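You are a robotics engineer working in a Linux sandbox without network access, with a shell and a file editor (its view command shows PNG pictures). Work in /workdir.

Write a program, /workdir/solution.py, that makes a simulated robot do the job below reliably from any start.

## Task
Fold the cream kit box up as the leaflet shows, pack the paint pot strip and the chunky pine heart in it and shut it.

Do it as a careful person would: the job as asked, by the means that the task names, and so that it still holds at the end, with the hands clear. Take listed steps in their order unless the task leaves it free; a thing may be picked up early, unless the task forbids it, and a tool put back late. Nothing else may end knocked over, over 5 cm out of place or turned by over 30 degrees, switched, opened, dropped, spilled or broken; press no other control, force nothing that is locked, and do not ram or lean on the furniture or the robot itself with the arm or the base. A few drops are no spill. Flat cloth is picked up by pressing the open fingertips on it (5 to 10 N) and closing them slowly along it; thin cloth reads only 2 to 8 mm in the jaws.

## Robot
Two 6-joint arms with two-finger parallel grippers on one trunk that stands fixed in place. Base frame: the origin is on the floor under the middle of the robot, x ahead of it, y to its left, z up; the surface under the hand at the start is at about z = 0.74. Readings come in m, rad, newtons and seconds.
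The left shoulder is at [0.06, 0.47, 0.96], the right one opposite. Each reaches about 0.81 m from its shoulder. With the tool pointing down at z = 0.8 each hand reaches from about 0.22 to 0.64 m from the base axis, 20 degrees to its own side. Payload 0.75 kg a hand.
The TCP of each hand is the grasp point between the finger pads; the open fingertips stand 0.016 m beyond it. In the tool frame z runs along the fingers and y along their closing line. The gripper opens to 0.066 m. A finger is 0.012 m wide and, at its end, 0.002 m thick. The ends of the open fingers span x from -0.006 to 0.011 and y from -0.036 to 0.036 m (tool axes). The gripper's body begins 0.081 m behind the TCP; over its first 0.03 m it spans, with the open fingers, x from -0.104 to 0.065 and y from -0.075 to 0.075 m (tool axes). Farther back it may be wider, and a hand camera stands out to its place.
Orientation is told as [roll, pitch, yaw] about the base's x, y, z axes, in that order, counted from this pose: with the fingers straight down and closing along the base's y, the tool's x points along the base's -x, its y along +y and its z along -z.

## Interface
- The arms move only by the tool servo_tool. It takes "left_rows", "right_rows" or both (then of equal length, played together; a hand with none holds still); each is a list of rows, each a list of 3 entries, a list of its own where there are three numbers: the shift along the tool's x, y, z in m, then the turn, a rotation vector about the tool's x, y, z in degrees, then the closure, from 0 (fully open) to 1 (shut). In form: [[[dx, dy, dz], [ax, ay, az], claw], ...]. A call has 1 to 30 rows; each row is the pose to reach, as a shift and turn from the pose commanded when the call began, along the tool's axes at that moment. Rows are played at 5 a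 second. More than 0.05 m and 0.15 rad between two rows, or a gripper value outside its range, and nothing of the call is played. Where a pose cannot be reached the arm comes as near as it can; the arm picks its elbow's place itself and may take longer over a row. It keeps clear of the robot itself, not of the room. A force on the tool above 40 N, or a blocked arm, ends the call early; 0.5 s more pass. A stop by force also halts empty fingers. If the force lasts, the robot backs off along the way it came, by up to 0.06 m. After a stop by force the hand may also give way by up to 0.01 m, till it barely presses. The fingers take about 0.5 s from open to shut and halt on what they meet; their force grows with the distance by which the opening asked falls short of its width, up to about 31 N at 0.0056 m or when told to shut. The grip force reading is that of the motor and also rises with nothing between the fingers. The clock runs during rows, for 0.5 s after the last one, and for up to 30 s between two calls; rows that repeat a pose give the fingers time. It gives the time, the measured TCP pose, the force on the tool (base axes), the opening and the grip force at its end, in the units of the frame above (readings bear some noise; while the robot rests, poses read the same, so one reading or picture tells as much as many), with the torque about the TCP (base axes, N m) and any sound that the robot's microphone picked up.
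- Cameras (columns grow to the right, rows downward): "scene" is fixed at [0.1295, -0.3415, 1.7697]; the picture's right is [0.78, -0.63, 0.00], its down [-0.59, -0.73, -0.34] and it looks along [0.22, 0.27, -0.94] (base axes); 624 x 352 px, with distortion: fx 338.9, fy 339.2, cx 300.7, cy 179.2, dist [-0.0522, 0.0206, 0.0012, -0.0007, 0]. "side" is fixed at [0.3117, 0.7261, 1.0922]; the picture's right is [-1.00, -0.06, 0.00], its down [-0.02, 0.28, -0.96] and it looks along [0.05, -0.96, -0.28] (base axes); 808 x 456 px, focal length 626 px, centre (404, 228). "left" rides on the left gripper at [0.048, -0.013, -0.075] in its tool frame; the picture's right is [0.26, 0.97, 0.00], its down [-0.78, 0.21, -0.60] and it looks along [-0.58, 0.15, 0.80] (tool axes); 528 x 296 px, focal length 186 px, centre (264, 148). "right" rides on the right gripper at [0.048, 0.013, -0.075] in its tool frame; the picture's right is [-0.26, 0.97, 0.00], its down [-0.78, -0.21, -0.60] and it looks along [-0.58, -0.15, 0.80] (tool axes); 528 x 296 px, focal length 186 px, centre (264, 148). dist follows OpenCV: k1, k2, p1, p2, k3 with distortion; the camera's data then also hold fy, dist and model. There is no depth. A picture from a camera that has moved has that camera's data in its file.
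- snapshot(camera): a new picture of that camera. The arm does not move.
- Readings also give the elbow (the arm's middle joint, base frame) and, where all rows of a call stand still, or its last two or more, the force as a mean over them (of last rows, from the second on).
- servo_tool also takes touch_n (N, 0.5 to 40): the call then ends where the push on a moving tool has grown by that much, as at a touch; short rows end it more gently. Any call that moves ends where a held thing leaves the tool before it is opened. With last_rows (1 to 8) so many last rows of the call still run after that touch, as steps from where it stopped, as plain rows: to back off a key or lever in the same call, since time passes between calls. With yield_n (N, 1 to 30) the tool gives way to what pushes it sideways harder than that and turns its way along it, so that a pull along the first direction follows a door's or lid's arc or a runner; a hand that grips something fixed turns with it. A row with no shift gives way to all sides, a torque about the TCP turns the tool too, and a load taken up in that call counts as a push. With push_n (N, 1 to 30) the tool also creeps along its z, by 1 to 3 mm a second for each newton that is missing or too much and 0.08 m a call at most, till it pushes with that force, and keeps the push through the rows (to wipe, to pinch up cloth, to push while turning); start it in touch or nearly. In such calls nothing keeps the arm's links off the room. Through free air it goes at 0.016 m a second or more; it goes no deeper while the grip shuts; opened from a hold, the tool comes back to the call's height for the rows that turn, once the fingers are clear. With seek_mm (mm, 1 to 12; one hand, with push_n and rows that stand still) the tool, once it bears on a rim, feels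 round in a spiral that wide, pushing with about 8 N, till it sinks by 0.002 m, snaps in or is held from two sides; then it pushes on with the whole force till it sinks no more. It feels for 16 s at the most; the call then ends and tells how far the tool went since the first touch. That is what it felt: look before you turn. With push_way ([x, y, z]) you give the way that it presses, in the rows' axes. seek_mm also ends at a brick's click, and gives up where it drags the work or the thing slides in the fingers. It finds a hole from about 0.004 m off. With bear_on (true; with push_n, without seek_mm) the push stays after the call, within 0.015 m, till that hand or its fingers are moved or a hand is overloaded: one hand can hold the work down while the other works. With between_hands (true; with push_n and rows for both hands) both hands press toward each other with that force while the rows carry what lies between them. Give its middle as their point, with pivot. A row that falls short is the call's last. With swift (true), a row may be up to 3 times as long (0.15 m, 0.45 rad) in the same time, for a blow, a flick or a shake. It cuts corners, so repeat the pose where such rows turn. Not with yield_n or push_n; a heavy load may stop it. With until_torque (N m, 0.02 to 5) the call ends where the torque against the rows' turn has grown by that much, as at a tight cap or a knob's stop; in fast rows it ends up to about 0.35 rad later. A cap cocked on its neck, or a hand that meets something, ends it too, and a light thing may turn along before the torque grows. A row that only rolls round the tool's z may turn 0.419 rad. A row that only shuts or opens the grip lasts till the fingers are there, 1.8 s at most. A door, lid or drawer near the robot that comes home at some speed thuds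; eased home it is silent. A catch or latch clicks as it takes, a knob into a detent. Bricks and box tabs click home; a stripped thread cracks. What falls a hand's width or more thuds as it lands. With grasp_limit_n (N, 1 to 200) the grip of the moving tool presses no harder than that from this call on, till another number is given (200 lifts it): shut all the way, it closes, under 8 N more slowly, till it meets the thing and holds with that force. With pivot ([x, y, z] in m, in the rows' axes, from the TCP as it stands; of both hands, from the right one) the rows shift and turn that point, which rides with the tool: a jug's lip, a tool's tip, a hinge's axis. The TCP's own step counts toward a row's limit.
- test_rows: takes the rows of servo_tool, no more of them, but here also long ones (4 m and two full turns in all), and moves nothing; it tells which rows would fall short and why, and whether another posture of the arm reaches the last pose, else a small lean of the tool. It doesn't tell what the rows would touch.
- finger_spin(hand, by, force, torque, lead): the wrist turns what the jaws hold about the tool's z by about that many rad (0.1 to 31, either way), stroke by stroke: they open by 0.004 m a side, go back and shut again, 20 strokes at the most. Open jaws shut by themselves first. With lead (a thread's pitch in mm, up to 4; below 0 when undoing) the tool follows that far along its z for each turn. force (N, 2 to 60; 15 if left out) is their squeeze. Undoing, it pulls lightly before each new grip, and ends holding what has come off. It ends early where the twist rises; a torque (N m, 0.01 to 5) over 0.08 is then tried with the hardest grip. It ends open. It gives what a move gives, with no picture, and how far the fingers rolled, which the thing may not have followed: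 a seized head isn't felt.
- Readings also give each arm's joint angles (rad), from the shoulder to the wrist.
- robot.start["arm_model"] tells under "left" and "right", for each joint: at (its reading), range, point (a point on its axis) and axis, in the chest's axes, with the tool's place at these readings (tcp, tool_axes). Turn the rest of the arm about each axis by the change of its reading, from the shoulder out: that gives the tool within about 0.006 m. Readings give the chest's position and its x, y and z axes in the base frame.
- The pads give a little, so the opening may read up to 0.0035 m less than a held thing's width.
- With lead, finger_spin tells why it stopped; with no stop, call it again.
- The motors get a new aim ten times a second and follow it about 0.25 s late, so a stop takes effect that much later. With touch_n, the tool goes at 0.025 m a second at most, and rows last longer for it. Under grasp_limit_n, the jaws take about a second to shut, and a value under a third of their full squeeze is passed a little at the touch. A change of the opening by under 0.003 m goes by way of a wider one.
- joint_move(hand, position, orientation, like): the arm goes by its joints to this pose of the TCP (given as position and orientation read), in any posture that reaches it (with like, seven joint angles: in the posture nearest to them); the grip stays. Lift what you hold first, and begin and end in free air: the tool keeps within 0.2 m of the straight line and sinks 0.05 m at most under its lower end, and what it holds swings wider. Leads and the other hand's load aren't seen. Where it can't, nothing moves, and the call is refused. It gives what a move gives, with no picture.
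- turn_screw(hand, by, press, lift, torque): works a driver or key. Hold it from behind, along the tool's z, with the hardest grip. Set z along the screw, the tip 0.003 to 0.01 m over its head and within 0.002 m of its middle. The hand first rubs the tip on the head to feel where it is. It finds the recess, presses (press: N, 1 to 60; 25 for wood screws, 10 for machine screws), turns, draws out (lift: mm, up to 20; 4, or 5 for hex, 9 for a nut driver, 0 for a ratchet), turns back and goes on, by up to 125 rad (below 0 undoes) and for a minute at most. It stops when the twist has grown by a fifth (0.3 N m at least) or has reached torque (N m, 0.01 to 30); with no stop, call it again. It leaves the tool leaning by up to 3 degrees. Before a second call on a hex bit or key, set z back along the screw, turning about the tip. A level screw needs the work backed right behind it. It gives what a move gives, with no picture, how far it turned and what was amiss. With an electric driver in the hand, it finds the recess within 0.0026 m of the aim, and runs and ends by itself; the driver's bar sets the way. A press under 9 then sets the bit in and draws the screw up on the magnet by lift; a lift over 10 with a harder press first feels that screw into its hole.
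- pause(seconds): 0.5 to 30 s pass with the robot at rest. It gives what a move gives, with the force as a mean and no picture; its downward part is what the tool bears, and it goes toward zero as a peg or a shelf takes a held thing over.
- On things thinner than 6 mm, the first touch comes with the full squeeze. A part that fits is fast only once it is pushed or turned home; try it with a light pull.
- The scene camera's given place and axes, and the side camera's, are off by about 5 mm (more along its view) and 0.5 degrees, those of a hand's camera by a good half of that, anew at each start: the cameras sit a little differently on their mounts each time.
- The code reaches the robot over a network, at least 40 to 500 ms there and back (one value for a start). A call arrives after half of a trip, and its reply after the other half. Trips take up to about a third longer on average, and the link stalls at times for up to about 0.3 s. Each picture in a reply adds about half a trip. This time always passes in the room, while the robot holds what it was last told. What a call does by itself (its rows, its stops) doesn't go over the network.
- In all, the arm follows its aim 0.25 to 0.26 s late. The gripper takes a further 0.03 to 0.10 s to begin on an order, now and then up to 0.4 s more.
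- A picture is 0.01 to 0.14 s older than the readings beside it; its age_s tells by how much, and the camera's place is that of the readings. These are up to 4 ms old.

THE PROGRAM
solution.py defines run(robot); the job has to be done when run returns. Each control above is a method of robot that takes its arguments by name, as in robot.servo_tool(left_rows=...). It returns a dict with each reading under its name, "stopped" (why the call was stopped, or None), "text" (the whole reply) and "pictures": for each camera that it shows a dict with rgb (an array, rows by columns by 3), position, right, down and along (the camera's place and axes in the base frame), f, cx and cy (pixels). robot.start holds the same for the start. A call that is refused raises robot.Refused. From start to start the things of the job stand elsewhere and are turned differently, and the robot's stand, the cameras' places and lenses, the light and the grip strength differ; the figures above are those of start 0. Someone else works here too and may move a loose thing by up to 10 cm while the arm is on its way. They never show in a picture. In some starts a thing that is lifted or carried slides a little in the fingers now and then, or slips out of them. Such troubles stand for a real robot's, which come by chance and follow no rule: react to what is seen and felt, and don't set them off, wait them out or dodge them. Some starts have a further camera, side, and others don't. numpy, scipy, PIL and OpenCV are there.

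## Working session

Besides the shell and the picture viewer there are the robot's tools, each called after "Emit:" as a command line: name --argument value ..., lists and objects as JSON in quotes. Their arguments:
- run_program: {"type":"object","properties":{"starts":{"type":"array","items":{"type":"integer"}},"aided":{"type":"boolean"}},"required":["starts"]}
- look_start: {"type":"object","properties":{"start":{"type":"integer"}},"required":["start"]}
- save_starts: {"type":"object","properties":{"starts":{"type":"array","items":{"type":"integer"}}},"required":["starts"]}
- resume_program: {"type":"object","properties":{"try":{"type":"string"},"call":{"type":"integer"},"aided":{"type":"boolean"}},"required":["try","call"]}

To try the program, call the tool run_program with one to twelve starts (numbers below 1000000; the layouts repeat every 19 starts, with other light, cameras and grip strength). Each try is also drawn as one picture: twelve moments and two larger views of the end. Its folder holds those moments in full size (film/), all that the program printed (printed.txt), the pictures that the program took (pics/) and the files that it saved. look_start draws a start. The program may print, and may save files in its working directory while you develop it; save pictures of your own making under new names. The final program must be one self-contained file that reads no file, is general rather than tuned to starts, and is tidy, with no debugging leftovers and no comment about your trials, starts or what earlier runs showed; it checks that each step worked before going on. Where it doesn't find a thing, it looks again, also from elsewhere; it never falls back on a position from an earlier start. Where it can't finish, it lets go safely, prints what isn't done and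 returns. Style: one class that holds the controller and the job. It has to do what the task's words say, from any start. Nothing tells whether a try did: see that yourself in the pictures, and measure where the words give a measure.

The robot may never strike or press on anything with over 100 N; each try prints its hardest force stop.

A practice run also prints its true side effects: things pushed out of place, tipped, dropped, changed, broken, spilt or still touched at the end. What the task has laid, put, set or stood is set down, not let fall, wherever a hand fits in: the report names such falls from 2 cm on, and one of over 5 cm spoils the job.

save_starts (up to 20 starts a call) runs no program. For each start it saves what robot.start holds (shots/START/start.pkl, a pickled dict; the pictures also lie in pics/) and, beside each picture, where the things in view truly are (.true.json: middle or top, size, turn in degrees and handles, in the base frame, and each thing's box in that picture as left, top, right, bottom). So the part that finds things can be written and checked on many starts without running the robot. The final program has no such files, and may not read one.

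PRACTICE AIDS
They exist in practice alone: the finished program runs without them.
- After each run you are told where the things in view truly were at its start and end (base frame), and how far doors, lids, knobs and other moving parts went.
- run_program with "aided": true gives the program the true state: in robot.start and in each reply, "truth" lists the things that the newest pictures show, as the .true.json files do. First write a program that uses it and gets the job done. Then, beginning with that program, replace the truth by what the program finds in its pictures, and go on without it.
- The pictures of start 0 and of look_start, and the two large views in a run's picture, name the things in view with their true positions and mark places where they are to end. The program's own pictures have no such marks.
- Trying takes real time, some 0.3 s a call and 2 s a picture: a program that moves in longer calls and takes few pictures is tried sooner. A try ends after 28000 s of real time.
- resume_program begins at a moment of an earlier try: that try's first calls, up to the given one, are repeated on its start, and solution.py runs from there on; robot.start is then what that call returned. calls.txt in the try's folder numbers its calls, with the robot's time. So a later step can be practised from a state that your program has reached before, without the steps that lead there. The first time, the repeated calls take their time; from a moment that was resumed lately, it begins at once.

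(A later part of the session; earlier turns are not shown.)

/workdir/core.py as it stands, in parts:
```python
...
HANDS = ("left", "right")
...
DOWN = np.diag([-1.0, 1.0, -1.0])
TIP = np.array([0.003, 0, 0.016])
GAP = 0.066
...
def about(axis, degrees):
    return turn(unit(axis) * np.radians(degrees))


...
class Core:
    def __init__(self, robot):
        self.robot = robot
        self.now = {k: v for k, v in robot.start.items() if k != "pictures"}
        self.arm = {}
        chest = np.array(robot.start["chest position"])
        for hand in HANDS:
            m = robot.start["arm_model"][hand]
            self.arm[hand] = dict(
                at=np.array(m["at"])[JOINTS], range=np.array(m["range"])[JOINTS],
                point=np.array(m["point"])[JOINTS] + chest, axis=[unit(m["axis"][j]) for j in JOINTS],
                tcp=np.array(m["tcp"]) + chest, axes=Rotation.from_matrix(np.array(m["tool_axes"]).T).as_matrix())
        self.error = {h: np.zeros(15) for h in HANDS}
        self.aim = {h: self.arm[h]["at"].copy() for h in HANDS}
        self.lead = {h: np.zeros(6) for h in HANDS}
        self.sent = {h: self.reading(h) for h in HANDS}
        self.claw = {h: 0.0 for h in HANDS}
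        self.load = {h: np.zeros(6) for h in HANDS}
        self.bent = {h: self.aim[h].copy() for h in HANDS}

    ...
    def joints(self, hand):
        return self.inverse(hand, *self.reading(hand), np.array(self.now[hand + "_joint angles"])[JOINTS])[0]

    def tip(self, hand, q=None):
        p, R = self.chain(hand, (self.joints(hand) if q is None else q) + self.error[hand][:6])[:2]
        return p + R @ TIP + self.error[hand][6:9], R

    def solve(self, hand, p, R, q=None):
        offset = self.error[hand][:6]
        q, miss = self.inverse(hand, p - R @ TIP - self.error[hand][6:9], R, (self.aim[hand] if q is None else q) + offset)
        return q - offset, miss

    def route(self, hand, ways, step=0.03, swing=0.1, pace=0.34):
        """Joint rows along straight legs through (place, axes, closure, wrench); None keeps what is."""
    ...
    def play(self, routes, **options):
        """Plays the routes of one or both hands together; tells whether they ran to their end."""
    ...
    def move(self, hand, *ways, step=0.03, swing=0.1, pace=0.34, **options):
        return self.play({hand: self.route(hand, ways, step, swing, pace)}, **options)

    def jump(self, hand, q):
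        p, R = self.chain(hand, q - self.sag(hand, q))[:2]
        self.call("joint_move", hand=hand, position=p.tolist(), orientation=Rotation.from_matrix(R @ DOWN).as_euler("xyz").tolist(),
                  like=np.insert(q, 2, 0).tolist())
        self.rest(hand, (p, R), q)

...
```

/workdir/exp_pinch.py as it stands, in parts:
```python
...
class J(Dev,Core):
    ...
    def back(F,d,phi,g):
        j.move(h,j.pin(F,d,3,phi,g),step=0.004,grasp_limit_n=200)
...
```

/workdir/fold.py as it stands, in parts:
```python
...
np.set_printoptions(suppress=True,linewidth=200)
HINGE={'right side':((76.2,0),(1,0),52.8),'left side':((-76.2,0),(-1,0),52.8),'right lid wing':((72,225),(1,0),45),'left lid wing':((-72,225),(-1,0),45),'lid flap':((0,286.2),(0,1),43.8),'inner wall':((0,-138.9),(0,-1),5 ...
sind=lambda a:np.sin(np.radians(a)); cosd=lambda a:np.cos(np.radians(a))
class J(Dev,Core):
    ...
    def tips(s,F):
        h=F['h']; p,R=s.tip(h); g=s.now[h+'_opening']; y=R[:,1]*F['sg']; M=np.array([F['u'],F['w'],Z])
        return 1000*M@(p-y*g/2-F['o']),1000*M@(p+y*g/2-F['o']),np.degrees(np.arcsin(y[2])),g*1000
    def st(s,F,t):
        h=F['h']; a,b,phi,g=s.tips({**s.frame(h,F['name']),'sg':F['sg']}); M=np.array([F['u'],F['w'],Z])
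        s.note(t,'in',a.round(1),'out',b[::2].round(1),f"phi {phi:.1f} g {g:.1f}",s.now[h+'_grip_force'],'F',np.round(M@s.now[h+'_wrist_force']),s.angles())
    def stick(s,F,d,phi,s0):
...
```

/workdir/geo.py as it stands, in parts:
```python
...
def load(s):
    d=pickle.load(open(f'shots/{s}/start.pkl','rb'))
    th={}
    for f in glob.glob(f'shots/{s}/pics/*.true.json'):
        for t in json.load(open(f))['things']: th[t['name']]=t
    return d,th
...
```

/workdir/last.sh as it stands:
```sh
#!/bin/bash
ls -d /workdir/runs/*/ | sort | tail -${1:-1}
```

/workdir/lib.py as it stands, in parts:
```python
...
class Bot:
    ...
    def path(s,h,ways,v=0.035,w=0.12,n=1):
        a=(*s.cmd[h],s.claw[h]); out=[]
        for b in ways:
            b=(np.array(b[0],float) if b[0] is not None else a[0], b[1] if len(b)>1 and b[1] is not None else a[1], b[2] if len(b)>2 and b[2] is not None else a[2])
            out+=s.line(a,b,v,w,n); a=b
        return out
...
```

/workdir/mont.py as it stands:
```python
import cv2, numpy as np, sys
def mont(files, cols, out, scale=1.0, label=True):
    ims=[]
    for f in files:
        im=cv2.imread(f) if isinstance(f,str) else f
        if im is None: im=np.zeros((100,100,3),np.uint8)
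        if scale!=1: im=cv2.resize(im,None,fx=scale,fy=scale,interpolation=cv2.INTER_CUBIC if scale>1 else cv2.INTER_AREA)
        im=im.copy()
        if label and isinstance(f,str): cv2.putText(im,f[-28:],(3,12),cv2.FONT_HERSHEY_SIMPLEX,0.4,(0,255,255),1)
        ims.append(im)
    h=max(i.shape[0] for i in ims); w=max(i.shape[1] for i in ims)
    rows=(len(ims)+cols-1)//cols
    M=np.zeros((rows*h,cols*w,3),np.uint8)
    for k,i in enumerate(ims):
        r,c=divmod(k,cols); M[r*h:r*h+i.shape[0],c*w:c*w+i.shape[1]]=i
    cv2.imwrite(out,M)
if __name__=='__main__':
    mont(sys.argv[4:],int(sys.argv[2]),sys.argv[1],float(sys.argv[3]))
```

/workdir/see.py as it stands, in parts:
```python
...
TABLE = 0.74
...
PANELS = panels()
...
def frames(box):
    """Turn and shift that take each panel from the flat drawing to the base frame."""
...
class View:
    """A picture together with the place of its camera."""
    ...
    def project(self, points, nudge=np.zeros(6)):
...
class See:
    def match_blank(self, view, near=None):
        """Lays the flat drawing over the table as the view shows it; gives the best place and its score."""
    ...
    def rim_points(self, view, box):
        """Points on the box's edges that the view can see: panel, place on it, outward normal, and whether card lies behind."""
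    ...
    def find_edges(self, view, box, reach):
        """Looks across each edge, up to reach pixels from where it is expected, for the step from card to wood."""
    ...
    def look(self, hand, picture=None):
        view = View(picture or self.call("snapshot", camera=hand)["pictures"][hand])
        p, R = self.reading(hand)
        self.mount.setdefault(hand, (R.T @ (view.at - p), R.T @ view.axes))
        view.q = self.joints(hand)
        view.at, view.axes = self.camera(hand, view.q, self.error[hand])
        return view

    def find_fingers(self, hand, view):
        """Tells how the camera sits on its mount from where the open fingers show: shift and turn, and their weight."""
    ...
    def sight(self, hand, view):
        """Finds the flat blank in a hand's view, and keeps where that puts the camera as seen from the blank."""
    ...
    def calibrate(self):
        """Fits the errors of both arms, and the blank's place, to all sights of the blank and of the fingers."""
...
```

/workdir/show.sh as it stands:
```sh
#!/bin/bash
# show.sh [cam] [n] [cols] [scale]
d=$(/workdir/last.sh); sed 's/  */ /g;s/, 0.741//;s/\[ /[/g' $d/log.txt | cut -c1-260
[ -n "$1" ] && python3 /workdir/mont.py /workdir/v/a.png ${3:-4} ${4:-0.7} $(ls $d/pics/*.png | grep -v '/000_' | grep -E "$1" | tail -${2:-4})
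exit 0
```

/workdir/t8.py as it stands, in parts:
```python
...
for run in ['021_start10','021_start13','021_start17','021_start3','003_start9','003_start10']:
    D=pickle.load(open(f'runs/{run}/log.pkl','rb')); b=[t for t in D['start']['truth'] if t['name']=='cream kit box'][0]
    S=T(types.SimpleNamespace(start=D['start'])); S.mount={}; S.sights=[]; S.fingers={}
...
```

```bash
cd /workdir
cat >> see.py <<'E'

    def locate(self, views, doubts, reaches=(10, 6, 3, 2)):
        """Fits the named measures of the box, each doubted by so much, to the views; tells whether the edges fit."""
        keys, before = list(doubts), dict(self.box)
        scale = np.r_[list(doubts.values()), ([0.0005] * 3 + [0.002] * 3) * len(views)]
        guess = np.zeros(len(scale))
        state = lambda guess: {**before, **{key: before.get(key, 0) + by for key, by in zip(keys, guess * scale)}}
        for reach in reaches:
            edges, expected = [], 0
            for view in views:
                edges.append(self.find_edges(view, state(guess), reach))
                expected += self.expected

            def misses(guess):
                placed, nudges = frames(state(guess)), (guess * scale)[len(keys):].reshape(-1, 6)
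                return np.concatenate([((view.project(self.placed(placed, names, points), by) - pixels) * across).sum(1)
                                       for view, by, (names, points, pixels, across) in zip(views, nudges, edges)])

            if sum(len(found[0]) for found in edges) < 20:
                return False
            for _ in range(3):
                miss = misses(guess)
                slopes = np.array([misses(guess + by) - miss for by in 1e-3 * np.eye(len(guess))]).T / 1e-3
                weighted = slopes / (1 + (miss / max(0.5, reach / 4)) ** 2)[:, None]
                firmness = weighted.T @ slopes + np.eye(len(guess))
                guess -= np.linalg.solve(firmness, weighted.T @ miss + guess)
        self.doubt = dict(zip(keys, np.sqrt(np.diag(np.linalg.inv(firmness))) * scale))
        self.fit = int((abs(miss) < 1).sum()), int(expected), round(float(np.median(abs(miss))), 2)
        if (abs(miss) < 1).sum() < 0.5 * expected:
            return False
        self.box = state(guess)
        return True
E
cat > dev.py <<'E'
import pickle, numpy as np, os, glob
from see import *
np.set_printoptions(suppress=True,linewidth=200)
def mm(v): return np.round(np.array(v)*1000,1)
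NAME={'right side':'right side','left side':'left side','right front ear':'right front ear','left front ear':'left front ear','right back ear':'right back ear','left back ear':'left back ear','front wall':'front','wall top':'ridge','inner wall':'inner','back wall':'back','lid':'lid','right lid wing':'right wing','left lid wing':'left wing','lid flap':'flap'}
def short(n): return n if ' ' not in n else n[0].upper()+n.split()[1][0]
def draw(S,view,box,name):
    im=cv2.resize(view.rgb[...,::-1],None,fx=2,fy=2,interpolation=cv2.INTER_CUBIC)
    names,pts,nr,backed=S.rim_points(view,box)
    for u,b in zip(view.project(S.placed(frames(box),names,pts)),backed):
        if abs(u).max()<2000: cv2.circle(im,(int(u[0]*2+1),int(u[1]*2+1)),1,(255,0,0) if b else (0,0,255),-1)
    cv2.imwrite(name,im)
class Dev:
    calls=0
    def note(s,*a):
        if a[0]=='short':
            if getattr(s,'shorted',-1)==s.calls: return
            s.shorted=s.calls
        with open('log.txt','a') as f: print(f"[{s.calls} {s.now.get('t'):.0f}]",*a,file=f)
    def call(s,name,**k):
        s.calls+=1; r=super().call(name,**k)
        for key in r:
            if not key.startswith(('left_','right_','chest','left joints','right joints')) and key not in('t','text','stopped','truth','pictures','taken','stops so far'): s.note('REPLY',key,r[key])
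        if r.get('stopped'): s.note('STOP',r['stopped'])
        if name=='snapshot':
            with open('pics.pkl','ab') as f: pickle.dump(dict(call=s.calls,cam=k['camera'],pic=r['pictures'][k['camera']],now={a:b for a,b in s.now.items() if a not in('pictures','text','arm_model')},box=dict(getattr(s,'box',{})),error=s.error),f)
        return r
    def things(s): return {t['name'].replace('cream kit box ',''):t for t in s.now.get('truth',[])}
    def true_angles(s): t=s.things(); return {v:t[k]['now'] for k,v in NAME.items() if k in t}
    def angles(s):
        b=s.things().get('cream kit box',{})
        return ' '.join(f"{short(k)}={v:.0f}" for k,v in s.true_angles().items() if abs(v)>0.6)+(f" box={b['centre'][0]*1000:.0f},{b['centre'][1]*1000:.0f},{b['yaw']%360:.0f}" if b else '')+(f" tilt={b.get('tilt')}" if b.get('tilt') else '')
    def believed(s): b=s.box; return f"{b['x']*1000:.1f},{b['y']*1000:.1f},{b['yaw']:.1f} "+' '.join(f"{short(k)}={v:.0f}" for k,v in b.items() if k in PANELS and abs(v)>0.6)
    def shot(s,*cams):
        for c in cams: s.call('snapshot',camera=c)
    def stat(s,tag,hand):
        p,R=s.tip(hand); a,Ra=s.tip(hand,s.aim[hand]); B,o=frames(s.box)['floor']; o=o-0.001*Z
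        s.note(tag,hand[0],'tip',mm(B.T@(p-o)),'lag',mm(B.T@(p-a)),'F',np.round(B.T@s.now[hand+'_wrist_force']),'op',mm(s.now[hand+'_opening']),s.now[hand+'_grip_force'],s.angles())
    def keep(s,name):
        d={k:v for k,v in s.__dict__.items() if k!='robot'}; d['now']={k:v for k,v in s.now.items() if k!='pictures'}
        pickle.dump(d,open(f'state_{name}.pkl','wb')); s.note('KEEP',name)
    def restore(s,robot,path):
        s.__dict__.update(pickle.load(open(path,'rb'))); s.robot=robot; s.now.update({k:v for k,v in robot.start.items() if k!='pictures'})
E
cat > job.py <<'E'
from dev import *
SIDE = {"left": 1, "right": -1}
sind = lambda a: np.sin(np.radians(a))
cosd = lambda a: np.cos(np.radians(a))


def facing(hand, spin=0, lean=0, pitch=0):
    """Tool axes: spun so that the camera looks toward the own side at 90, the wrist leaning to the own side and back."""
    return about(Y, -pitch) @ about(X, -SIDE[hand] * lean) @ about(Z, SIDE[hand] * spin) @ DOWN


class Job(Dev, See, Core):
    def __init__(self, robot):
        super().__init__(robot)
        self.mount, self.sights, self.fingers = {}, [], {}

    def both(self, ways, **options):
        return self.play({hand: self.route(hand, legs, 0.04, 0.12) for hand, legs in ways.items()}, **options)

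    def aside(self, hand):
        return np.array([0.3, 0.36 * SIDE[hand], 0.96]), facing(hand, 20), 0, np.zeros(6)

    def begin(self):
        for hand in HANDS:
            self.fingers[hand] = self.find_fingers(hand, self.look(hand, self.robot.start["pictures"][hand]))
            self.error[hand][9:] = self.fingers[hand][0]
            self.jump(hand, self.joints(hand))
        self.both({hand: [self.aside(hand)] for hand in HANDS})
        self.box, score = self.match_blank(View(self.call("snapshot", camera="scene")["pictures"]["scene"]))

    def study(self, hand, y, poses):
        for spin, lean, pitch, x, out, z in poses:
            self.both({hand: [(np.array([x, y + SIDE[hand] * out, TABLE + z]), facing(hand, spin, lean, pitch), 0)]})
            ok = self.sight(hand, self.look(hand))
            self.note("sight", hand, ok, self.fit)
        self.calibrate()
        self.note("cal", self.believed(), self.angles(), "rms", self.fit[0][30:].std().round(2), np.round(self.error[hand] * np.r_[[57.3] * 6, [1000] * 6, [57.3] * 3], 1))

    def spot(self, x, y, z=0, panel="floor"):
        """The base frame place of a point of the box, given in mm on a panel of the drawing and above its inner face."""
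        R, t = frames(self.box)[panel]
        return t + R @ np.array([x, y, z + 1]) / 1000

    def upright(self, hand, spin=0, lean=0, pitch=0):
        return about(Z, self.box["yaw"] - 180) @ facing(hand, spin, lean, pitch)

    def hold_down(self, hand, at, R, claw=0.0, force=22):
        """Sets both fingertips on the card and presses."""
        at = at + Z * 0.005 * abs(R[2, 0])
        self.both({hand: [(at + 0.03 * Z, R, claw)]})
        push = -force * Z
        self.move(hand, (at,), (at, R, claw, np.r_[push, 0, 0, 0]), step=0.008)
        for _ in range(3):
            lack = np.array(self.now[hand + "_wrist_force"]) - force * Z
            if abs(lack[2]) < 4:
                break
            push = push + 0.7 * lack[2] * Z
            self.move(hand, (at, R, claw, np.r_[push, 0, 0, 0]))
        self.stat(f"hold {_} {push[2]:.0f}", hand)

    def let_up(self, hand, by=0.04):
        p = self.tip(hand, self.aim[hand])[0]
        self.move(hand, (p + 0.002 * Z, None, None, np.zeros(6)), (p + 0.012 * Z,), (p + by * Z,))

    def drag(self, hand, x, y, yaw):
        p, R = self.tip(hand, self.aim[hand])
        spin = about(Z, yaw - self.box["yaw"])
        self.move(hand, (np.array([x, y, 0]) + spin @ (p - [self.box["x"], self.box["y"], 0]), spin @ R), step=0.012, swing=0.05)
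        self.box.update(x=x, y=y, yaw=yaw)
        self.stat("dragged", hand)

    def check(self, hands, doubts={}, reaches=(14, 8, 4, 2)):
        views = [self.look(hand) for hand in hands]
        self.box.update(self.true_angles())
        ok = self.locate(views, {"x": 0.01, "y": 0.01, "yaw": 3, **doubts}, reaches)
        self.note("check", ok, self.fit, self.believed(), "|", self.angles())
        return ok


POSES = [(0, 0, -20, 0.30, 0, 0.16), (60, 20, 0, 0.34, 0.02, 0.12), (95, 0, 20, 0.40, 0.10, 0.10), (125, 25, 0, 0.36, 0.03, 0.11),
         (-60, 10, 0, 0.31, 0.12, 0.12), (-90, 30, -10, 0.33, 0.0, 0.09), (0, 30, 10, 0.33, 0.0, 0.09)]
E
cat > solution.py <<'E'
import sys; sys.path.insert(0,'/workdir')
from job import *
def run(robot):
    j=Job(robot); j.begin()
    j.study('right',j.box['y']-0.05,POSES[:5])
    j.hold_down('right',j.spot(0,50),j.upright('right',0),force=14)
    j.drag('right',0.36,-0.12,180); j.let_up('right',0.1)
    j.sights=[]; v=j.look('right'); j.box=j.match_blank(v,j.box)[0]; j.locate([v],dict(x=.01,y=.01,yaw=3)); j.note(j.believed(),j.fit)
    j.study('right',-0.14,POSES); j.both({'right':[j.aside('right')]})
    j.study('left',-0.0,POSES)
    j.keep('a')
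E
python3 - <<'E'
import pickle,types
from job import *
D=pickle.load(open('runs/021_start10/log.pkl','rb'))
j=Job(types.SimpleNamespace(start=D['start']))
for h,y in(('right',-0.14),('left',0.0)):
    q=j.aim[h]
    for spin,lean,pitch,x,out,z in POSES:
        q,m=j.solve(h,np.array([x,y+SIDE[h]*out,0.74+z]),facing(h,spin,lean,pitch),np.r_[-SIDE[h]*0.9,0.5,1,0,1,0]); print(h,np.degrees(q).round(),round(m,4))
print(np.degrees(j.arm['left']['range']).T.round()); print(facing('left',90,30).round(2))
E
```

```text
right [46. 24. 87. 14. 83. 43.] 0.0
right [ 40.  13. 114.  23.  43.  84.] 0.0
right [ 40.  13. 119. -22.  36. 152.] 0.0
right [  35.   14.  115.   33.   40. -174.] 0.1737
right [ 35.   2. 126.  11.  47. -33.] 0.0
right [ 37.  20. 113.  45.  44. -83.] 0.0
right [ 43.  13. 125.  49.  21.  -3.] 0.0
left [ 56.  49.  42.  17. 100.  57.] 0.0
left [ 53.  29.  87.  16.  49. 104.] 0.0
left [ 54.  28.  92. -21.  49. 162.] 0.0
left [ 49.  29.  91.  24.  43. 159.] 0.0
left [ 51.  17. 104.   8.  51. -13.] 0.0
left [ 50.  35.  87.  37.  46. -61.] 0.0
left [56. 28. 99. 22. 24. 36.] 0.0
[[-175. -104.    2. -175. -105. -175.]
 [ 175.   70.  178.  175.  126.  175.]]
[[-0.   -1.    0.  ]
 [-0.87  0.   -0.5 ]
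 [ 0.5  -0.   -0.87]]
```

```bash
cd /workdir && sed -i 's/(125, 25, 0, 0.36/(105, 25, 0, 0.36/; s/spun so that the camera looks toward the own side at 90/spun so that the camera is toward the other hand at 90/' job.py
```

```text
(no output)
```

Emit:
run_program --starts '[10]' --aided true

```text
start 10: the program ran to its end; ended at 86 s after 51 calls; force stops 0; side effects: none; picture: runs/022_start10/film.png
truly, at the start (base frame, m): cream kit box middle [0.382, -0.011, 0.741], turned -172.0 degrees; paint pot strip middle [0.355, 0.302, 0.752], turned -99.0 degrees; cream kit box inside top [0.382, -0.012, 0.742], turned -172.0 degrees; chunky pine heart middle [0.459, 0.251, 0.75], turned 147.0 degrees; cream kit box right side middle [0.28, -0.025, 0.741], turned to -0.0 degrees (shut 90.0, open 0.0); cream kit box back wall middle [0.396, -0.117, 0.741], turned to -0.0 degrees (shut 90.0, open 0.0); cream kit box right back ear middle [0.295, -0.13, 0.741], turned to 0.0 degrees (shut 90.0, open 0.0); cream kit box front wall middle [0.367, 0.095, 0.741], turned to -0.0 degrees (shut 90.0, open 0.0); cream kit box inner wall middle [0.359, 0.152, 0.741], turned to -0.0 degrees (shut 90.0, open 0.0); cream kit box right front ear middle [0.266, 0.081, 0.741], turned to -0.0 degrees (shut 90.0, open 0.0); cream kit box left side middle [0.484, 0.003, 0.741], turned to -0.0 degrees (shut 90.0, open 0.0); cream kit box wall top middle [0.363, 0.124, 0.741], turned to -0.0 degrees (shut 90.0, open 0.0); cream kit box left back ear middle [0.498, -0.102, 0.741], turned to 0.0 degrees (shut 90.0, open 0.0); cream kit box left front ear middle [0.469, 0.109, 0.741], turned to -0.0 degrees (shut 90.0, open 0.0); cream kit box lid middle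 [0.41, -0.218, 0.741], turned to 0.0 degrees (shut 90.0, open 0.0); blue sock middle [0.549, 0.345, 0.744], its own corners (two of the hem, then the upper outer ends) [[0.408, 0.382, 0.745], [0.541, 0.279, 0.745], [0.701, 0.352, 0.746], [0.674, 0.402, 0.747]], the middle of its top edge [0.521, 0.35, 0.741], 100% lying open
truly, at the end (base frame, m): cream kit box middle [0.354, -0.097, 0.741], turned -176.0 degrees; paint pot strip middle [0.355, 0.302, 0.752], turned -99.0 degrees; cream kit box inside top [0.355, -0.098, 0.743], turned -176.0 degrees; chunky pine heart middle [0.459, 0.251, 0.75], turned 147.0 degrees; cream kit box front wall middle [0.348, 0.01, 0.741], turned to -0.0 degrees (shut 90.0, open 0.0); cream kit box wall top middle [0.346, 0.039, 0.741], turned to 0.0 degrees (shut 90.0, open 0.0); cream kit box inner wall middle [0.344, 0.068, 0.741], turned to 0.0 degrees (shut 90.0, open 0.0); cream kit box right front ear middle [0.245, 0.004, 0.741], turned to -0.0 degrees (shut 90.0, open 0.0); cream kit box left front ear middle [0.45, 0.017, 0.741], turned to -0.0 degrees (shut 90.0, open 0.0); cream kit box right side middle [0.252, -0.103, 0.741], turned to 0.4 degrees (shut 90.0, open 0.0); cream kit box left side middle [0.457, -0.09, 0.741], turned to 0.3 degrees (shut 90.0, open 0.0); cream kit box back wall middle [0.361, -0.203, 0.741], turned to 0.0 degrees (shut 90.0, open 0.0); cream kit box right lid wing middle [0.275, -0.315, 0.741], turned to 0.2 degrees (shut 90.0, open 0.0); cream kit box right back ear middle [0.259, -0.209, 0.742], turned to 0.3 degrees (shut 90.0, open 0.0); cream kit box lid flap middle [0.374, -0.404, 0.741], turned to 0.0 degrees (shut 90.0, open 0.0); cream kit box lid middle [0.368, -0.306, 0.741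], turned to -0.0 degrees (shut 90.0, open 0.0)
truly, parts that move: cream kit box right side turns from 90 (shut) to 0 (open) degrees: -0 at the start, -0 to 0.4 on the way, 0.4 at the end; cream kit box back wall turns from 90 (shut) to 0 (open) degrees: -0 at the start, -0 to 0.1 on the way, 0 at the end; cream kit box right back ear turns from 90 (shut) to 0 (open) degrees: 0 at the start, 0 to 0.3 on the way, 0.3 at the end; cream kit box front wall turns from 90 (shut) to 0 (open) degrees: -0 at the start, -0 to -0 on the way, -0 at the end; cream kit box inner wall turns from 90 (shut) to 0 (open) degrees: -0 at the start, -0 to -0 on the way, 0 at the end; cream kit box right front ear turns from 90 (shut) to 0 (open) degrees: -0 at the start, -0 to -0 on the way, -0 at the end; cream kit box left side turns from 90 (shut) to 0 (open) degrees: -0 at the start, -0 to 0.3 on the way, 0.3 at the end; cream kit box wall top turns from 90 (shut) to 0 (open) degrees: -0 at the start, -0 to -0 on the way, 0 at the end
```

```bash
cd /workdir && ./show.sh
```

```text
[6 8] sight right True (259, np.int64(263), np.float64(0.16795495919093914))
[8 11] sight right True (177, np.int64(177), np.float64(0.0914740713544051))
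[10 14] sight right True (140, np.int64(140), np.float64(0.1260597490519212))
[12 16] sight right True (159, np.int64(155), np.float64(0.12478917721589461))
[14 23] sight right True (189, np.int64(189), np.float64(0.11538848441396421))
[14 23] cal 389.0,-11.4,188.2 box=382,-11,188 rms 0.96 [-0. 0.4 -0.5 -0.3 -1.6 -4.9 -0. 0. 0.6 -1.4 -2. 6. -0.2 0.2 0.2]
[19 31] hold 2 -8 r tip [0.3 48.4 3.7] lag [0.3 -1.6 1.7] F [3. 3. 5.] op 65.7 0.1 box=382,-10,188
[20 34] dragged r tip [2.1 46.6 3. ] lag [2.1 -3.4 1. ] F [-2. -6. 6.] op 65.7 0.1 box=354,-96,184
[22 36] 362.8,-97.2,183.9 (123, 131, 0.12)
[24 38] sight right True (257, np.int64(264), np.float64(0.10511469987523976))
[26 41] sight right True (170, np.int64(170), np.float64(0.09651696249979241))
[28 44] sight right True (141, np.int64(140), np.float64(0.1483873001452548))
[30 47] sight right True (153, np.int64(151), np.float64(0.08015434322215108))
[32 53] sight right True (195, np.int64(193), np.float64(0.1259921141159167))
[34 55] sight right True (130, np.int64(133), np.float64(0.11514499771214268))
[36 59] sight right True (114, np.int64(115), np.float64(0.08303691517832794))
[36 59] cal 361.3,-98.0,183.6 box=354,-97,184 rms 1.03 [-0. 0.4 -0.3 -0.2 -1.7 -4.6 0. 0. 1.6 -1.3 -2. 6. -0.2 0.2 0.2]
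[39 65] sight left True (203, np.int64(205), np.float64(0.1394248406254832))
[41 68] sight left True (118, np.int64(118), np.float64(0.22914025030097446))
[43 71] sight left True (69, np.int64(76), np.float64(0.3156450103535562))
[45 74] sight left True (112, np.int64(118), np.float64(0.18769895773249307))
[47 80] sight left True (243, np.int64(246), np.float64(0.12398161058001211))
[49 82] sight left True (227, np.int64(233), np.float64(0.08555626339308074))
[51 86] sight left True (133, np.int64(165), np.float64(0.11487164327007432))
[51 86] cal 360.4,-98.3,183.7 box=354,-97,184 rms 2.01 [-0.1 -0.3 0.3 1.9 -2.8 -0.1 0.4 0.7 0.6 0. -1.8 4.4 0. 0.2 -0.2]
[51 86] KEEP a
```

```bash
cd /workdir && sed -i 's/^TIP = np.array(\[0.003, 0, 0.016\])/TIP = np.array([0.003, 0, 0.0175])/' core.py && python3 - <<'E'
s=open('job.py').read()
a=s.index("    def hold_down"); b=s.index("    def let_up")
s=s[:a]+'''    def touch(self, hand, force=4):
        """From just above a surface, presses on it with this force and no more."""
        p, R = self.tip(hand, self.aim[hand])
        self.move(hand, (p, R, None, np.r_[-4 * Z, 0, 0, 0]))
        self.stat("touch", hand)
        p[2] = self.tip(hand)[0][2]
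        self.move(hand, (p, R, None, np.r_[-force * Z, 0, 0, 0]))

    def hold_down(self, hand, at, R, claw=0.0, force=20):
        """Sets both fingertips on the card and presses."""
        at = at + Z * 0.005 * abs(R[2, 0])
        self.both({hand: [(at + 0.03 * Z, R, claw)]})
        self.move(hand, (at,), step=0.008)
        self.touch(hand, force)
        self.stat("hold", hand)

'''+s[b:]
a=s.index("\n\nPOSES")
s=s[:a]+'''
    def crease(self, name, along, R):
        """Gives the pose of a hand whose outer fingertip is so many mm out from and above the panel's crease."""
        panel = PANELS[name]
        B, t = frames(self.box)[panel["parent"]]
        out = B @ panel["way"]
        origin = t + B @ (panel["at"] + along / 1000 * np.abs(np.cross(Z, panel["way"])))
        R = about(np.cross(Z, out), 4) @ R
        jaw = R[:, 1] * np.sign(R[:, 1] @ out)

        def pose(u, z, gap=66, force=0):
            return origin + (u * out + (z + 5 * abs(R[2, 0])) * Z - gap / 2 * jaw) / 1000, R, 1 - gap / 66, np.r_[-force * Z, 0, 0, 0]
        return pose

    def lift(self, hand, name, along, R, length):
        self.both({hand: [self.crease(name, along, R)(length + 3, 25)]})
        self.check([hand])
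        pose = self.crease(name, along, R)
        self.move(hand, pose(length + 3, 10), pose(length + 3, -1), pose(length + 3, -1, 66, 3), step=0.006)
        self.stat("down", hand)
        self.move(hand, pose(length - 5, -1, 50, 0), pace=1, grasp_limit_n=3)
        self.stat("shut", hand)
        for part in ((1, 2, 4, 6, 9, 12), (16, 20, 25, 30), (35, 40, 45, 50, 55)):
            self.move(hand, *[pose(length * cosd(a) - 5, length * sind(a) - 1, 50) for a in part])
            self.shot(hand)
            self.stat(f"up {part[-1]}", hand)
        self.move(hand, *[pose(length * cosd(a) + 3, length * sind(55), 50) for a in (50, 10)], step=0.01, grasp_limit_n=200)
        self.shot(hand)
        self.stat("off", hand)
'''+s[a:]
open('job.py','w').write(s)
E
cat > solution.py <<'E'
import sys; sys.path.insert(0,'/workdir')
from job import *
def run(robot):
    j=Job.__new__(Job); j.restore(robot,'/workdir/runs/022_start10/state_a.pkl')
    j.hold_down('left',j.spot(-20,-55),j.upright('left',90,30))
    j.keep('b')
    j.lift('right','right side',55,j.upright('right',90,0),52.8)
    j.shot('left'); j.stat('end','left')
    j.keep('c')
E
```

```text
(no output)
```

Emit:
resume_program --try "runs/022_start10" --call 51 --aided true

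```text
start 10: the program ran to its end; ended at 110 s after 17 calls; force stops 0; side effects: kit box is still touched; picture: runs/023_start10/film.png
truly, at the start (base frame, m): cream kit box middle [0.382, -0.011, 0.741], turned -172.0 degrees; paint pot strip middle [0.355, 0.302, 0.752], turned -99.0 degrees; cream kit box inside top [0.382, -0.012, 0.742], turned -172.0 degrees; chunky pine heart middle [0.459, 0.251, 0.75], turned 147.0 degrees; cream kit box right side middle [0.28, -0.025, 0.741], turned to -0.0 degrees (shut 90.0, open 0.0); cream kit box back wall middle [0.396, -0.117, 0.741], turned to -0.0 degrees (shut 90.0, open 0.0); cream kit box right back ear middle [0.295, -0.13, 0.741], turned to 0.0 degrees (shut 90.0, open 0.0); cream kit box front wall middle [0.367, 0.095, 0.741], turned to -0.0 degrees (shut 90.0, open 0.0); cream kit box inner wall middle [0.359, 0.152, 0.741], turned to -0.0 degrees (shut 90.0, open 0.0); cream kit box right front ear middle [0.266, 0.081, 0.741], turned to -0.0 degrees (shut 90.0, open 0.0); cream kit box left side middle [0.484, 0.003, 0.741], turned to -0.0 degrees (shut 90.0, open 0.0); cream kit box wall top middle [0.363, 0.124, 0.741], turned to -0.0 degrees (shut 90.0, open 0.0); cream kit box left back ear middle [0.498, -0.102, 0.741], turned to 0.0 degrees (shut 90.0, open 0.0); cream kit box left front ear middle [0.469, 0.109, 0.741], turned to -0.0 degrees (shut 90.0, open 0.0); cream kit box lid middle [0.41, -0.218, 0.741], turned to 0.0 degrees (shut 90.0, open 0.0); blue sock middle [0.549, 0.345, 0.744], its own corners (two of the hem, then the upper outer ends) [[0.408, 0.382, 0.745], [0.541, 0.279, 0.745], [0.701, 0.352, 0.746], [0.674, 0.402, 0.747]], the middle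 of its top edge [0.521, 0.35, 0.741], 100% lying open
truly, at the end (base frame, m): cream kit box middle [0.355, -0.098, 0.741], turned -176.0 degrees; paint pot strip middle [0.355, 0.302, 0.752], turned -99.0 degrees; cream kit box inside top [0.355, -0.099, 0.742], turned -176.0 degrees; chunky pine heart middle [0.459, 0.251, 0.75], turned 147.0 degrees; cream kit box front wall middle [0.348, 0.009, 0.741], turned to 0.0 degrees (shut 90.0, open 0.0); cream kit box wall top middle [0.346, 0.038, 0.741], turned to 0.0 degrees (shut 90.0, open 0.0); cream kit box right back ear middle [0.26, -0.21, 0.742], turned to 0.2 degrees (shut 90.0, open 0.0); cream kit box right side middle [0.253, -0.104, 0.741], turned to 0.4 degrees (shut 90.0, open 0.0); cream kit box left front ear middle [0.45, 0.016, 0.741], turned to 0.0 degrees (shut 90.0, open 0.0); cream kit box inner wall middle [0.344, 0.067, 0.741], turned to 0.0 degrees (shut 90.0, open 0.0); cream kit box left side middle [0.458, -0.091, 0.741], turned to 0.3 degrees (shut 90.0, open 0.0); cream kit box right front ear middle [0.246, 0.003, 0.741], turned to 0.0 degrees (shut 90.0, open 0.0); cream kit box back wall middle [0.362, -0.204, 0.741], turned to 0.0 degrees (shut 90.0, open 0.0); cream kit box right lid wing middle [0.276, -0.316, 0.741], turned to 0.2 degrees (shut 90.0, open 0.0); cream kit box left back ear middle [0.464, -0.197, 0.741], turned to 0.3 degrees (shut 90.0, open 0.0); cream kit box lid middle [0.369, -0.307, 0.741], turned to -0.0 degrees (shut 90.0, open 0.0)
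truly, parts that move: cream kit box right side turns from 90 (shut) to 0 (open) degrees: -0 at the start, -0 to 0.4 on the way, 0.4 at the end; cream kit box back wall turns from 90 (shut) to 0 (open) degrees: -0 at the start, -0 to 0.1 on the way, 0 at the end; cream kit box right back ear turns from 90 (shut) to 0 (open) degrees: 0 at the start, 0 to 0.3 on the way, 0.2 at the end; cream kit box front wall turns from 90 (shut) to 0 (open) degrees: -0 at the start, -0 to -0 on the way, 0 at the end; cream kit box inner wall turns from 90 (shut) to 0 (open) degrees: -0 at the start, -0 to -0 on the way, 0 at the end; cream kit box right front ear turns from 90 (shut) to 0 (open) degrees: -0 at the start, -0 to -0 on the way, 0 at the end; cream kit box left side turns from 90 (shut) to 0 (open) degrees: -0 at the start, -0 to 0.3 on the way, 0.3 at the end; cream kit box wall top turns from 90 (shut) to 0 (open) degrees: -0 at the start, -0 to -0 on the way, 0 at the end
```

```bash
cd /workdir && ./show.sh 'right|left' 6 3 0.9
```

```text
[54 93] touch l tip [-19.8 -54.6 4.7] lag [0.2 0.4 0.2] F [0. 2. 10.] op 65.7 0.1 box=355,-98,184
[55 94] hold l tip [-20. -54.9 4.8] lag [-0. 0.1 0.1] F [-1. 2. 24.] op 65.7 0.1 box=355,-98,184
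[55 94] KEEP b
[57 97] check True (131, 134, 0.13) 359.5,-100.2,183.8 | box=355,-98,184
[58 100] down r tip [100.7 56.9 2.7] lag [1.6 1.8 0.4] F [1. 3. 16.] op 65.8 0.1 box=355,-98,184
[59 100] shut r tip [102.9 56.4 2.4] lag [3.8 1.3 0.6] F [4. 4. 12.] op 61.6 3.7 box=355,-98,184
[61 102] up 12 r tip [97.4 55.2 11.9] lag [-0.6 0.1 -0.9] F [0. 0. -4.] op 50.1 0.1 box=355,-98,184
[63 104] up 30 r tip [92.3 54.8 28.5] lag [0.3 -0.3 0.4] F [0. 0. -3.] op 50.1 0.1 box=355,-98,184
[65 107] up 55 r tip [76.7 55.1 44.8] lag [0.2 0. -0.2] F [-0. -0. -3.] op 50.1 0.0 box=355,-98,184
[67 109] off r tip [106.9 54.8 46.3] lag [0.6 -0.2 0.3] F [-3. -4. -3.] op 50.1 0.1 box=355,-98,184
[68 109] end l tip [-21.4 -56.4 4.7] lag [-0.2 0.3 0. ] F [-0. -0. 30.] op 65.7 0.0 box=355,-98,184
[68 109] KEEP c
```

View /workdir/v/a.png

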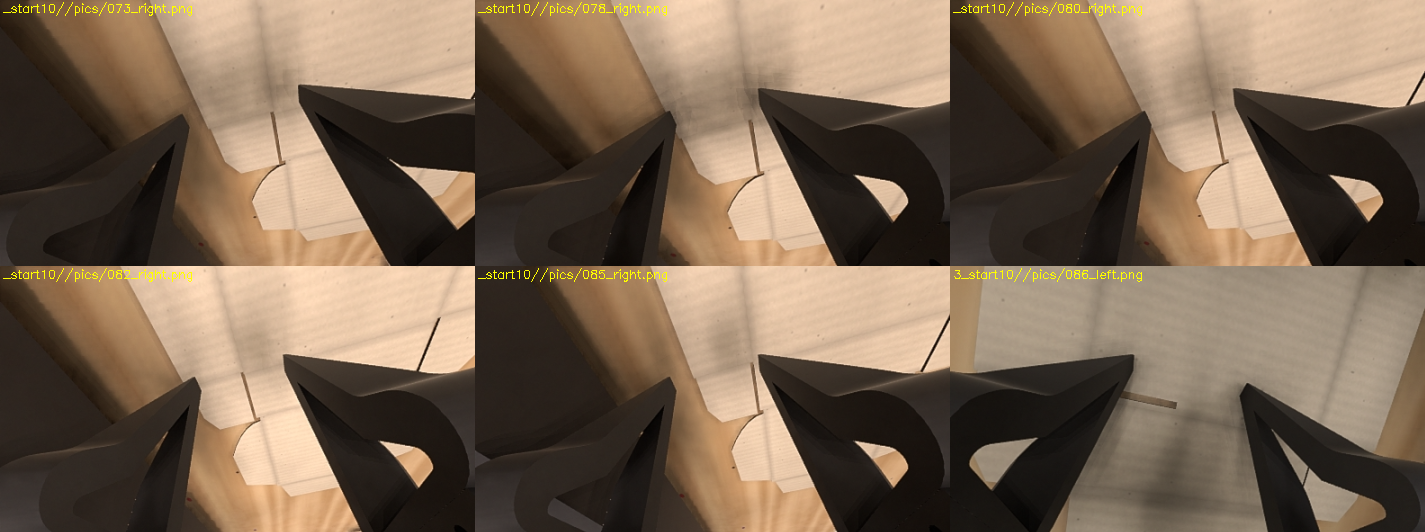

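```bash
cd /workdir && python3 - <<'E'
s=open('job.py').read()
a=s.index("        self.move(hand, pose(length + 3, 10)"); b=s.index("        self.move(hand, *[pose(length * cosd(a) + 3")
s=s[:a]+'''        def st(tag):
            p, R = self.tip(hand)
            B, t = frames(self.box)["floor"]
            out = B @ PANELS[name]["way"]
            q = p + self.now[hand + "_opening"] / 2 * R[:, 1] * np.sign(R[:, 1] @ out) - t - B @ PANELS[name]["at"]
            self.note(tag, "outer", mm([q @ out, q[2] - 0.005 * abs(R[2, 0])]), "F", np.round(B.T @ self.now[hand + "_wrist_force"]), mm(self.now[hand + "_opening"]), self.now[hand + "_grip_force"], self.angles())
        self.move(hand, pose(length + 3, 8), pose(length + 3, 3), pose(length + 3, 1.5), step=0.006)
        st("near")
        self.move(hand, pose(length + 3, 0.5))
        st("near")
        self.move(hand, pose(length + 3, -0.5))
        st("down")
        self.move(hand, pose(length - 7, -0.5, 46, 0), pace=1, grasp_limit_n=8)
        st("shut")
        for part in ((1,), (2,), (4, 6, 9, 12), (16, 20, 25, 30), (35, 40, 45, 50, 55)):
            self.move(hand, *[pose(length * cosd(a) - 7, length * sind(a) - 0.5, 46) for a in part])
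            if len(part) > 1: self.shot(hand)
            st(f"up {part[-1]}")
'''+s[b:]
open('job.py','w').write(s)
E
cat > solution.py <<'E'
import sys; sys.path.insert(0,'/workdir')
from job import *
def run(robot):
    j=Job.__new__(Job); j.restore(robot,'/workdir/runs/023_start10/state_b.pkl')
    j.lift('right','right side',55,j.upright('right',90,0),52.8)
    j.shot('left'); j.stat('end','left')
    j.keep('c')
E
```

```text
(no output)
```

Emit:
resume_program --try "runs/023_start10" --call 55 --aided true

```text
start 10: the program ran to its end; ended at 119 s after 17 calls; force stops 0; side effects: kit box is still touched; picture: runs/024_start10/film.png
truly, at the start (base frame, m): cream kit box middle [0.382, -0.011, 0.741], turned -172.0 degrees; paint pot strip middle [0.355, 0.302, 0.752], turned -99.0 degrees; cream kit box inside top [0.382, -0.012, 0.742], turned -172.0 degrees; chunky pine heart middle [0.459, 0.251, 0.75], turned 147.0 degrees; cream kit box right side middle [0.28, -0.025, 0.741], turned to -0.0 degrees (shut 90.0, open 0.0); cream kit box back wall middle [0.396, -0.117, 0.741], turned to -0.0 degrees (shut 90.0, open 0.0); cream kit box right back ear middle [0.295, -0.13, 0.741], turned to 0.0 degrees (shut 90.0, open 0.0); cream kit box front wall middle [0.367, 0.095, 0.741], turned to -0.0 degrees (shut 90.0, open 0.0); cream kit box inner wall middle [0.359, 0.152, 0.741], turned to -0.0 degrees (shut 90.0, open 0.0); cream kit box right front ear middle [0.266, 0.081, 0.741], turned to -0.0 degrees (shut 90.0, open 0.0); cream kit box left side middle [0.484, 0.003, 0.741], turned to -0.0 degrees (shut 90.0, open 0.0); cream kit box wall top middle [0.363, 0.124, 0.741], turned to -0.0 degrees (shut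 90.0, open 0.0); cream kit box left back ear middle [0.498, -0.102, 0.741], turned to 0.0 degrees (shut 90.0, open 0.0); cream kit box left front ear middle [0.469, 0.109, 0.741], turned to -0.0 degrees (shut 90.0, open 0.0); cream kit box lid middle [0.41, -0.218, 0.741], turned to 0.0 degrees (shut 90.0, open 0.0); blue sock middle [0.549, 0.345, 0.744], its own corners (two of the hem, then the upper outer ends) [[0.408, 0.382, 0.745], [0.541, 0.279, 0.745], [0.701, 0.352, 0.746], [0.674, 0.402, 0.747]], the middle of its top edge [0.521, 0.35, 0.741], 100% lying open
truly, at the end (base frame, m): cream kit box middle [0.355, -0.098, 0.741], turned -176.0 degrees; paint pot strip middle [0.355, 0.302, 0.752], turned -99.0 degrees; cream kit box inside top [0.356, -0.099, 0.742], turned -176.0 degrees; chunky pine heart middle [0.459, 0.251, 0.75], turned 147.0 degrees; cream kit box front wall middle [0.348, 0.009, 0.741], turned to 0.0 degrees (shut 90.0, open 0.0); cream kit box wall top middle [0.346, 0.038, 0.741], turned to 0.0 degrees (shut 90.0, open 0.0); cream kit box right back ear middle [0.26, -0.21, 0.741], turned to 0.2 degrees (shut 90.0, open 0.0); cream kit box right side middle [0.253, -0.104, 0.741], turned to 0.2 degrees (shut 90.0, open 0.0); cream kit box left front ear middle [0.45, 0.016, 0.741], turned to 0.0 degrees (shut 90.0, open 0.0); cream kit box inner wall middle [0.344, 0.067, 0.741], turned to 0.0 degrees (shut 90.0, open 0.0); cream kit box left side middle [0.458, -0.091, 0.741], turned to 0.3 degrees (shut 90.0, open 0.0); cream kit box right front ear middle [0.246, 0.002, 0.741], turned to 0.0 degrees (shut 90.0, open 0.0); cream kit box back wall middle [0.363, -0.204, 0.741], turned to 0.0 degrees (shut 90.0, open 0.0);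 cream kit box right lid wing middle [0.277, -0.316, 0.741], turned to 0.2 degrees (shut 90.0, open 0.0); cream kit box left back ear middle [0.465, -0.197, 0.741], turned to 0.2 degrees (shut 90.0, open 0.0); cream kit box lid middle [0.369, -0.307, 0.741], turned to -0.0 degrees (shut 90.0, open 0.0)
truly, parts that move: cream kit box right side turns from 90 (shut) to 0 (open) degrees: -0 at the start, -0 to 0.4 on the way, 0.2 at the end; cream kit box back wall turns from 90 (shut) to 0 (open) degrees: -0 at the start, -0 to -0 on the way, 0 at the end; cream kit box right back ear turns from 90 (shut) to 0 (open) degrees: 0 at the start, 0 to 0.3 on the way, 0.2 at the end; cream kit box front wall turns from 90 (shut) to 0 (open) degrees: -0 at the start, -0 to -0 on the way, 0 at the end; cream kit box inner wall turns from 90 (shut) to 0 (open) degrees: -0 at the start, -0 to -0 on the way, 0 at the end; cream kit box right front ear turns from 90 (shut) to 0 (open) degrees: -0 at the start, -0 to -0 on the way, 0 at the end; cream kit box left side turns from 90 (shut) to 0 (open) degrees: -0 at the start, -0 to 0.3 on the way, 0.3 at the end; cream kit box wall top turns from 90 (shut) to 0 (open) degrees: -0 at the start, -0 to -0 on the way, 0 at the end
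```

```bash
cd /workdir && ./show.sh 'right|left' 6 3 0.9
```

```text
[57 97] check True (130, 134, 0.14) 359.8,-100.4,183.8 | box=355,-98,184
[58 99] near outer [57.5 -0.2] F [0. -0. 2.] 65.8 0.2 box=355,-98,184
[59 100] near outer [57.6 -0.6] F [1. 1. 7.] 65.8 0.1 box=355,-98,184
[60 101] down outer [57.6 -0.6] F [2. 2. 13.] 65.8 0.0 box=355,-98,184
[61 107] shut outer [57.5 -0.7] F [5. 3. 20.] 59.7 4.2 box=355,-98,184
[62 108] up 1 outer [55.3 -0.6] F [3. 1. 7.] 57.2 0.9 box=355,-98,184
[63 109] up 2 outer [51.7 -0.4] F [1. -1. -1.] 48.8 1.4 box=355,-98,184
[65 111] up 12 outer [46.2 9.7] F [0. -0. -3.] 48.7 0.0 box=355,-97,184
[67 113] up 30 outer [39.3 27. ] F [-0. -1. -3.] 48.7 0.0 box=355,-98,184
[69 116] up 55 outer [23.8 43.1] F [1. -0. -3.] 46.0 0.1 box=355,-98,184
[71 118] off r tip [107.6 57.1 44.8] lag [1.4 2.1 -1.2] F [-3. -3. -2.] op 49.8 0.0 box=355,-98,184
[72 118] end l tip [-21.4 -57. 4.6] lag [-0.5 0. -0.1] F [0. 0. 29.] op 65.7 0.1 box=355,-98,184
[72 118] KEEP c
```

```bash
cd /workdir
python3 - <<'E'
s=open('job.py').read()
a=s.index("    def crease"); b=s.index("\n\nPOSES")
s=s[:a]+'''    def crease(self, name, along, R):
        """Gives the pose of a hand by where one fingertip is, in mm out from the panel's crease and above the card."""
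        panel = PANELS[name]
        B, t = frames(self.box)[panel["parent"]]
        out = B @ panel["way"]
        origin = t + B @ (panel["at"] + along / 1000 * np.abs(np.cross(Z, panel["way"]))) + Z * (CARD / 2 + 0.005 * abs(R[2, 0]))

        def pose(finger, u, z, gap=66, tilt=0, force=0):
            arm = (cosd(tilt) * out + sind(tilt) * Z) * finger * gap / 2000
            return (origin + (u * out + z * Z) / 1000 - arm, about(np.cross(out, Z), tilt) @ R, 1 - gap / 66,
                    np.r_[-force * Z, np.cross(arm, -force * Z)])
        self.st = lambda tag, hand: self.tips(tag, hand, origin, out)
        return pose

    def tips(self, tag, hand, origin, out):
        p, R = self.tip(hand)
        y = R[:, 1] * np.sign(R[:, 1] @ out)
        M = np.array([out, Z])
        g = self.now[hand + "_opening"]
        self.note(tag, "in", mm(M @ (p - y * g / 2 - origin)), "out", mm(M @ (p + y * g / 2 - origin)), f"tilt {np.degrees(np.arcsin(y[2])):.1f}",
                  "F", np.round(M @ self.now[hand + "_wrist_force"]), mm(g), self.now[hand + "_grip_force"], self.angles())

    def pinch(self, hand, name, along, R, length, N=18, squeeze=5, t0=-1.7):
        d = min(60.5 - length, 12)
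        self.both({hand: [self.crease(name, along, R)(-1, -d, 25)]})
        self.check([hand])
        pose = self.crease(name, along, R)
        self.move(hand, pose(-1, -d, 6, 66, t0), pose(-1, -d, 1, 66, t0), pose(-1, -d, 0.5, 66, t0, N), step=0.005)
        self.st("down", hand)
        width = lambda a: np.sqrt(length ** 2 - (d * sind(a)) ** 2) + d * cosd(a) - squeeze
        self.move(hand, pose(-1, -d, 0.5, width(0), t0, N), pace=0.04)
        self.st("shut", hand)
        for part in ((0, 2, 5, 10), (15, 20, 25, 30, 35, 40)):
            self.move(hand, *[pose(-1, -d, 0.5, width(a), a, N) for a in part])
            self.shot(hand)
            self.st(f"up {part[-1]}", hand)
        self.move(hand, pose(-1, -d, 0.5, 66, 40, N), pose(-1, -d, 2, 66, 40), pose(-1, -d, 20, 66, 30), pose(-1, -d, 40, 66, 0), pace=0.06)
        self.check([hand])
'''+s[b:]
open('job.py','w').write(s)
s=open('dev.py').read().replace("if k!='robot'}","if k not in('robot','st')}")
open('dev.py','w').write(s)
E
cat > solution.py <<'E'
import sys; sys.path.insert(0,'/workdir')
from job import *
def run(robot):
    j=Job.__new__(Job); j.restore(robot,'/workdir/runs/022_start10/state_a.pkl')
    j.both({'left':[j.aside('left')]})
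    j.keep('b')
    j.pinch('right','right side',30,j.upright('right',90,0),52.8)
    j.pinch('right','left side',30,j.upright('right',90,0),52.8)
    j.keep('c')
    j.pinch('right','left wing',15,j.upright('right',90,0),45.3)
    j.pinch('right','right wing',15,j.upright('right',90,0),45.3)
    j.pinch('right','flap',0,j.upright('right',0,0),43.8)
    j.both({'right':[j.aside('right')]})
    j.pinch('left','inner',43,j.upright('left',0,0),54.1)
E
```

```text
(no output)
```

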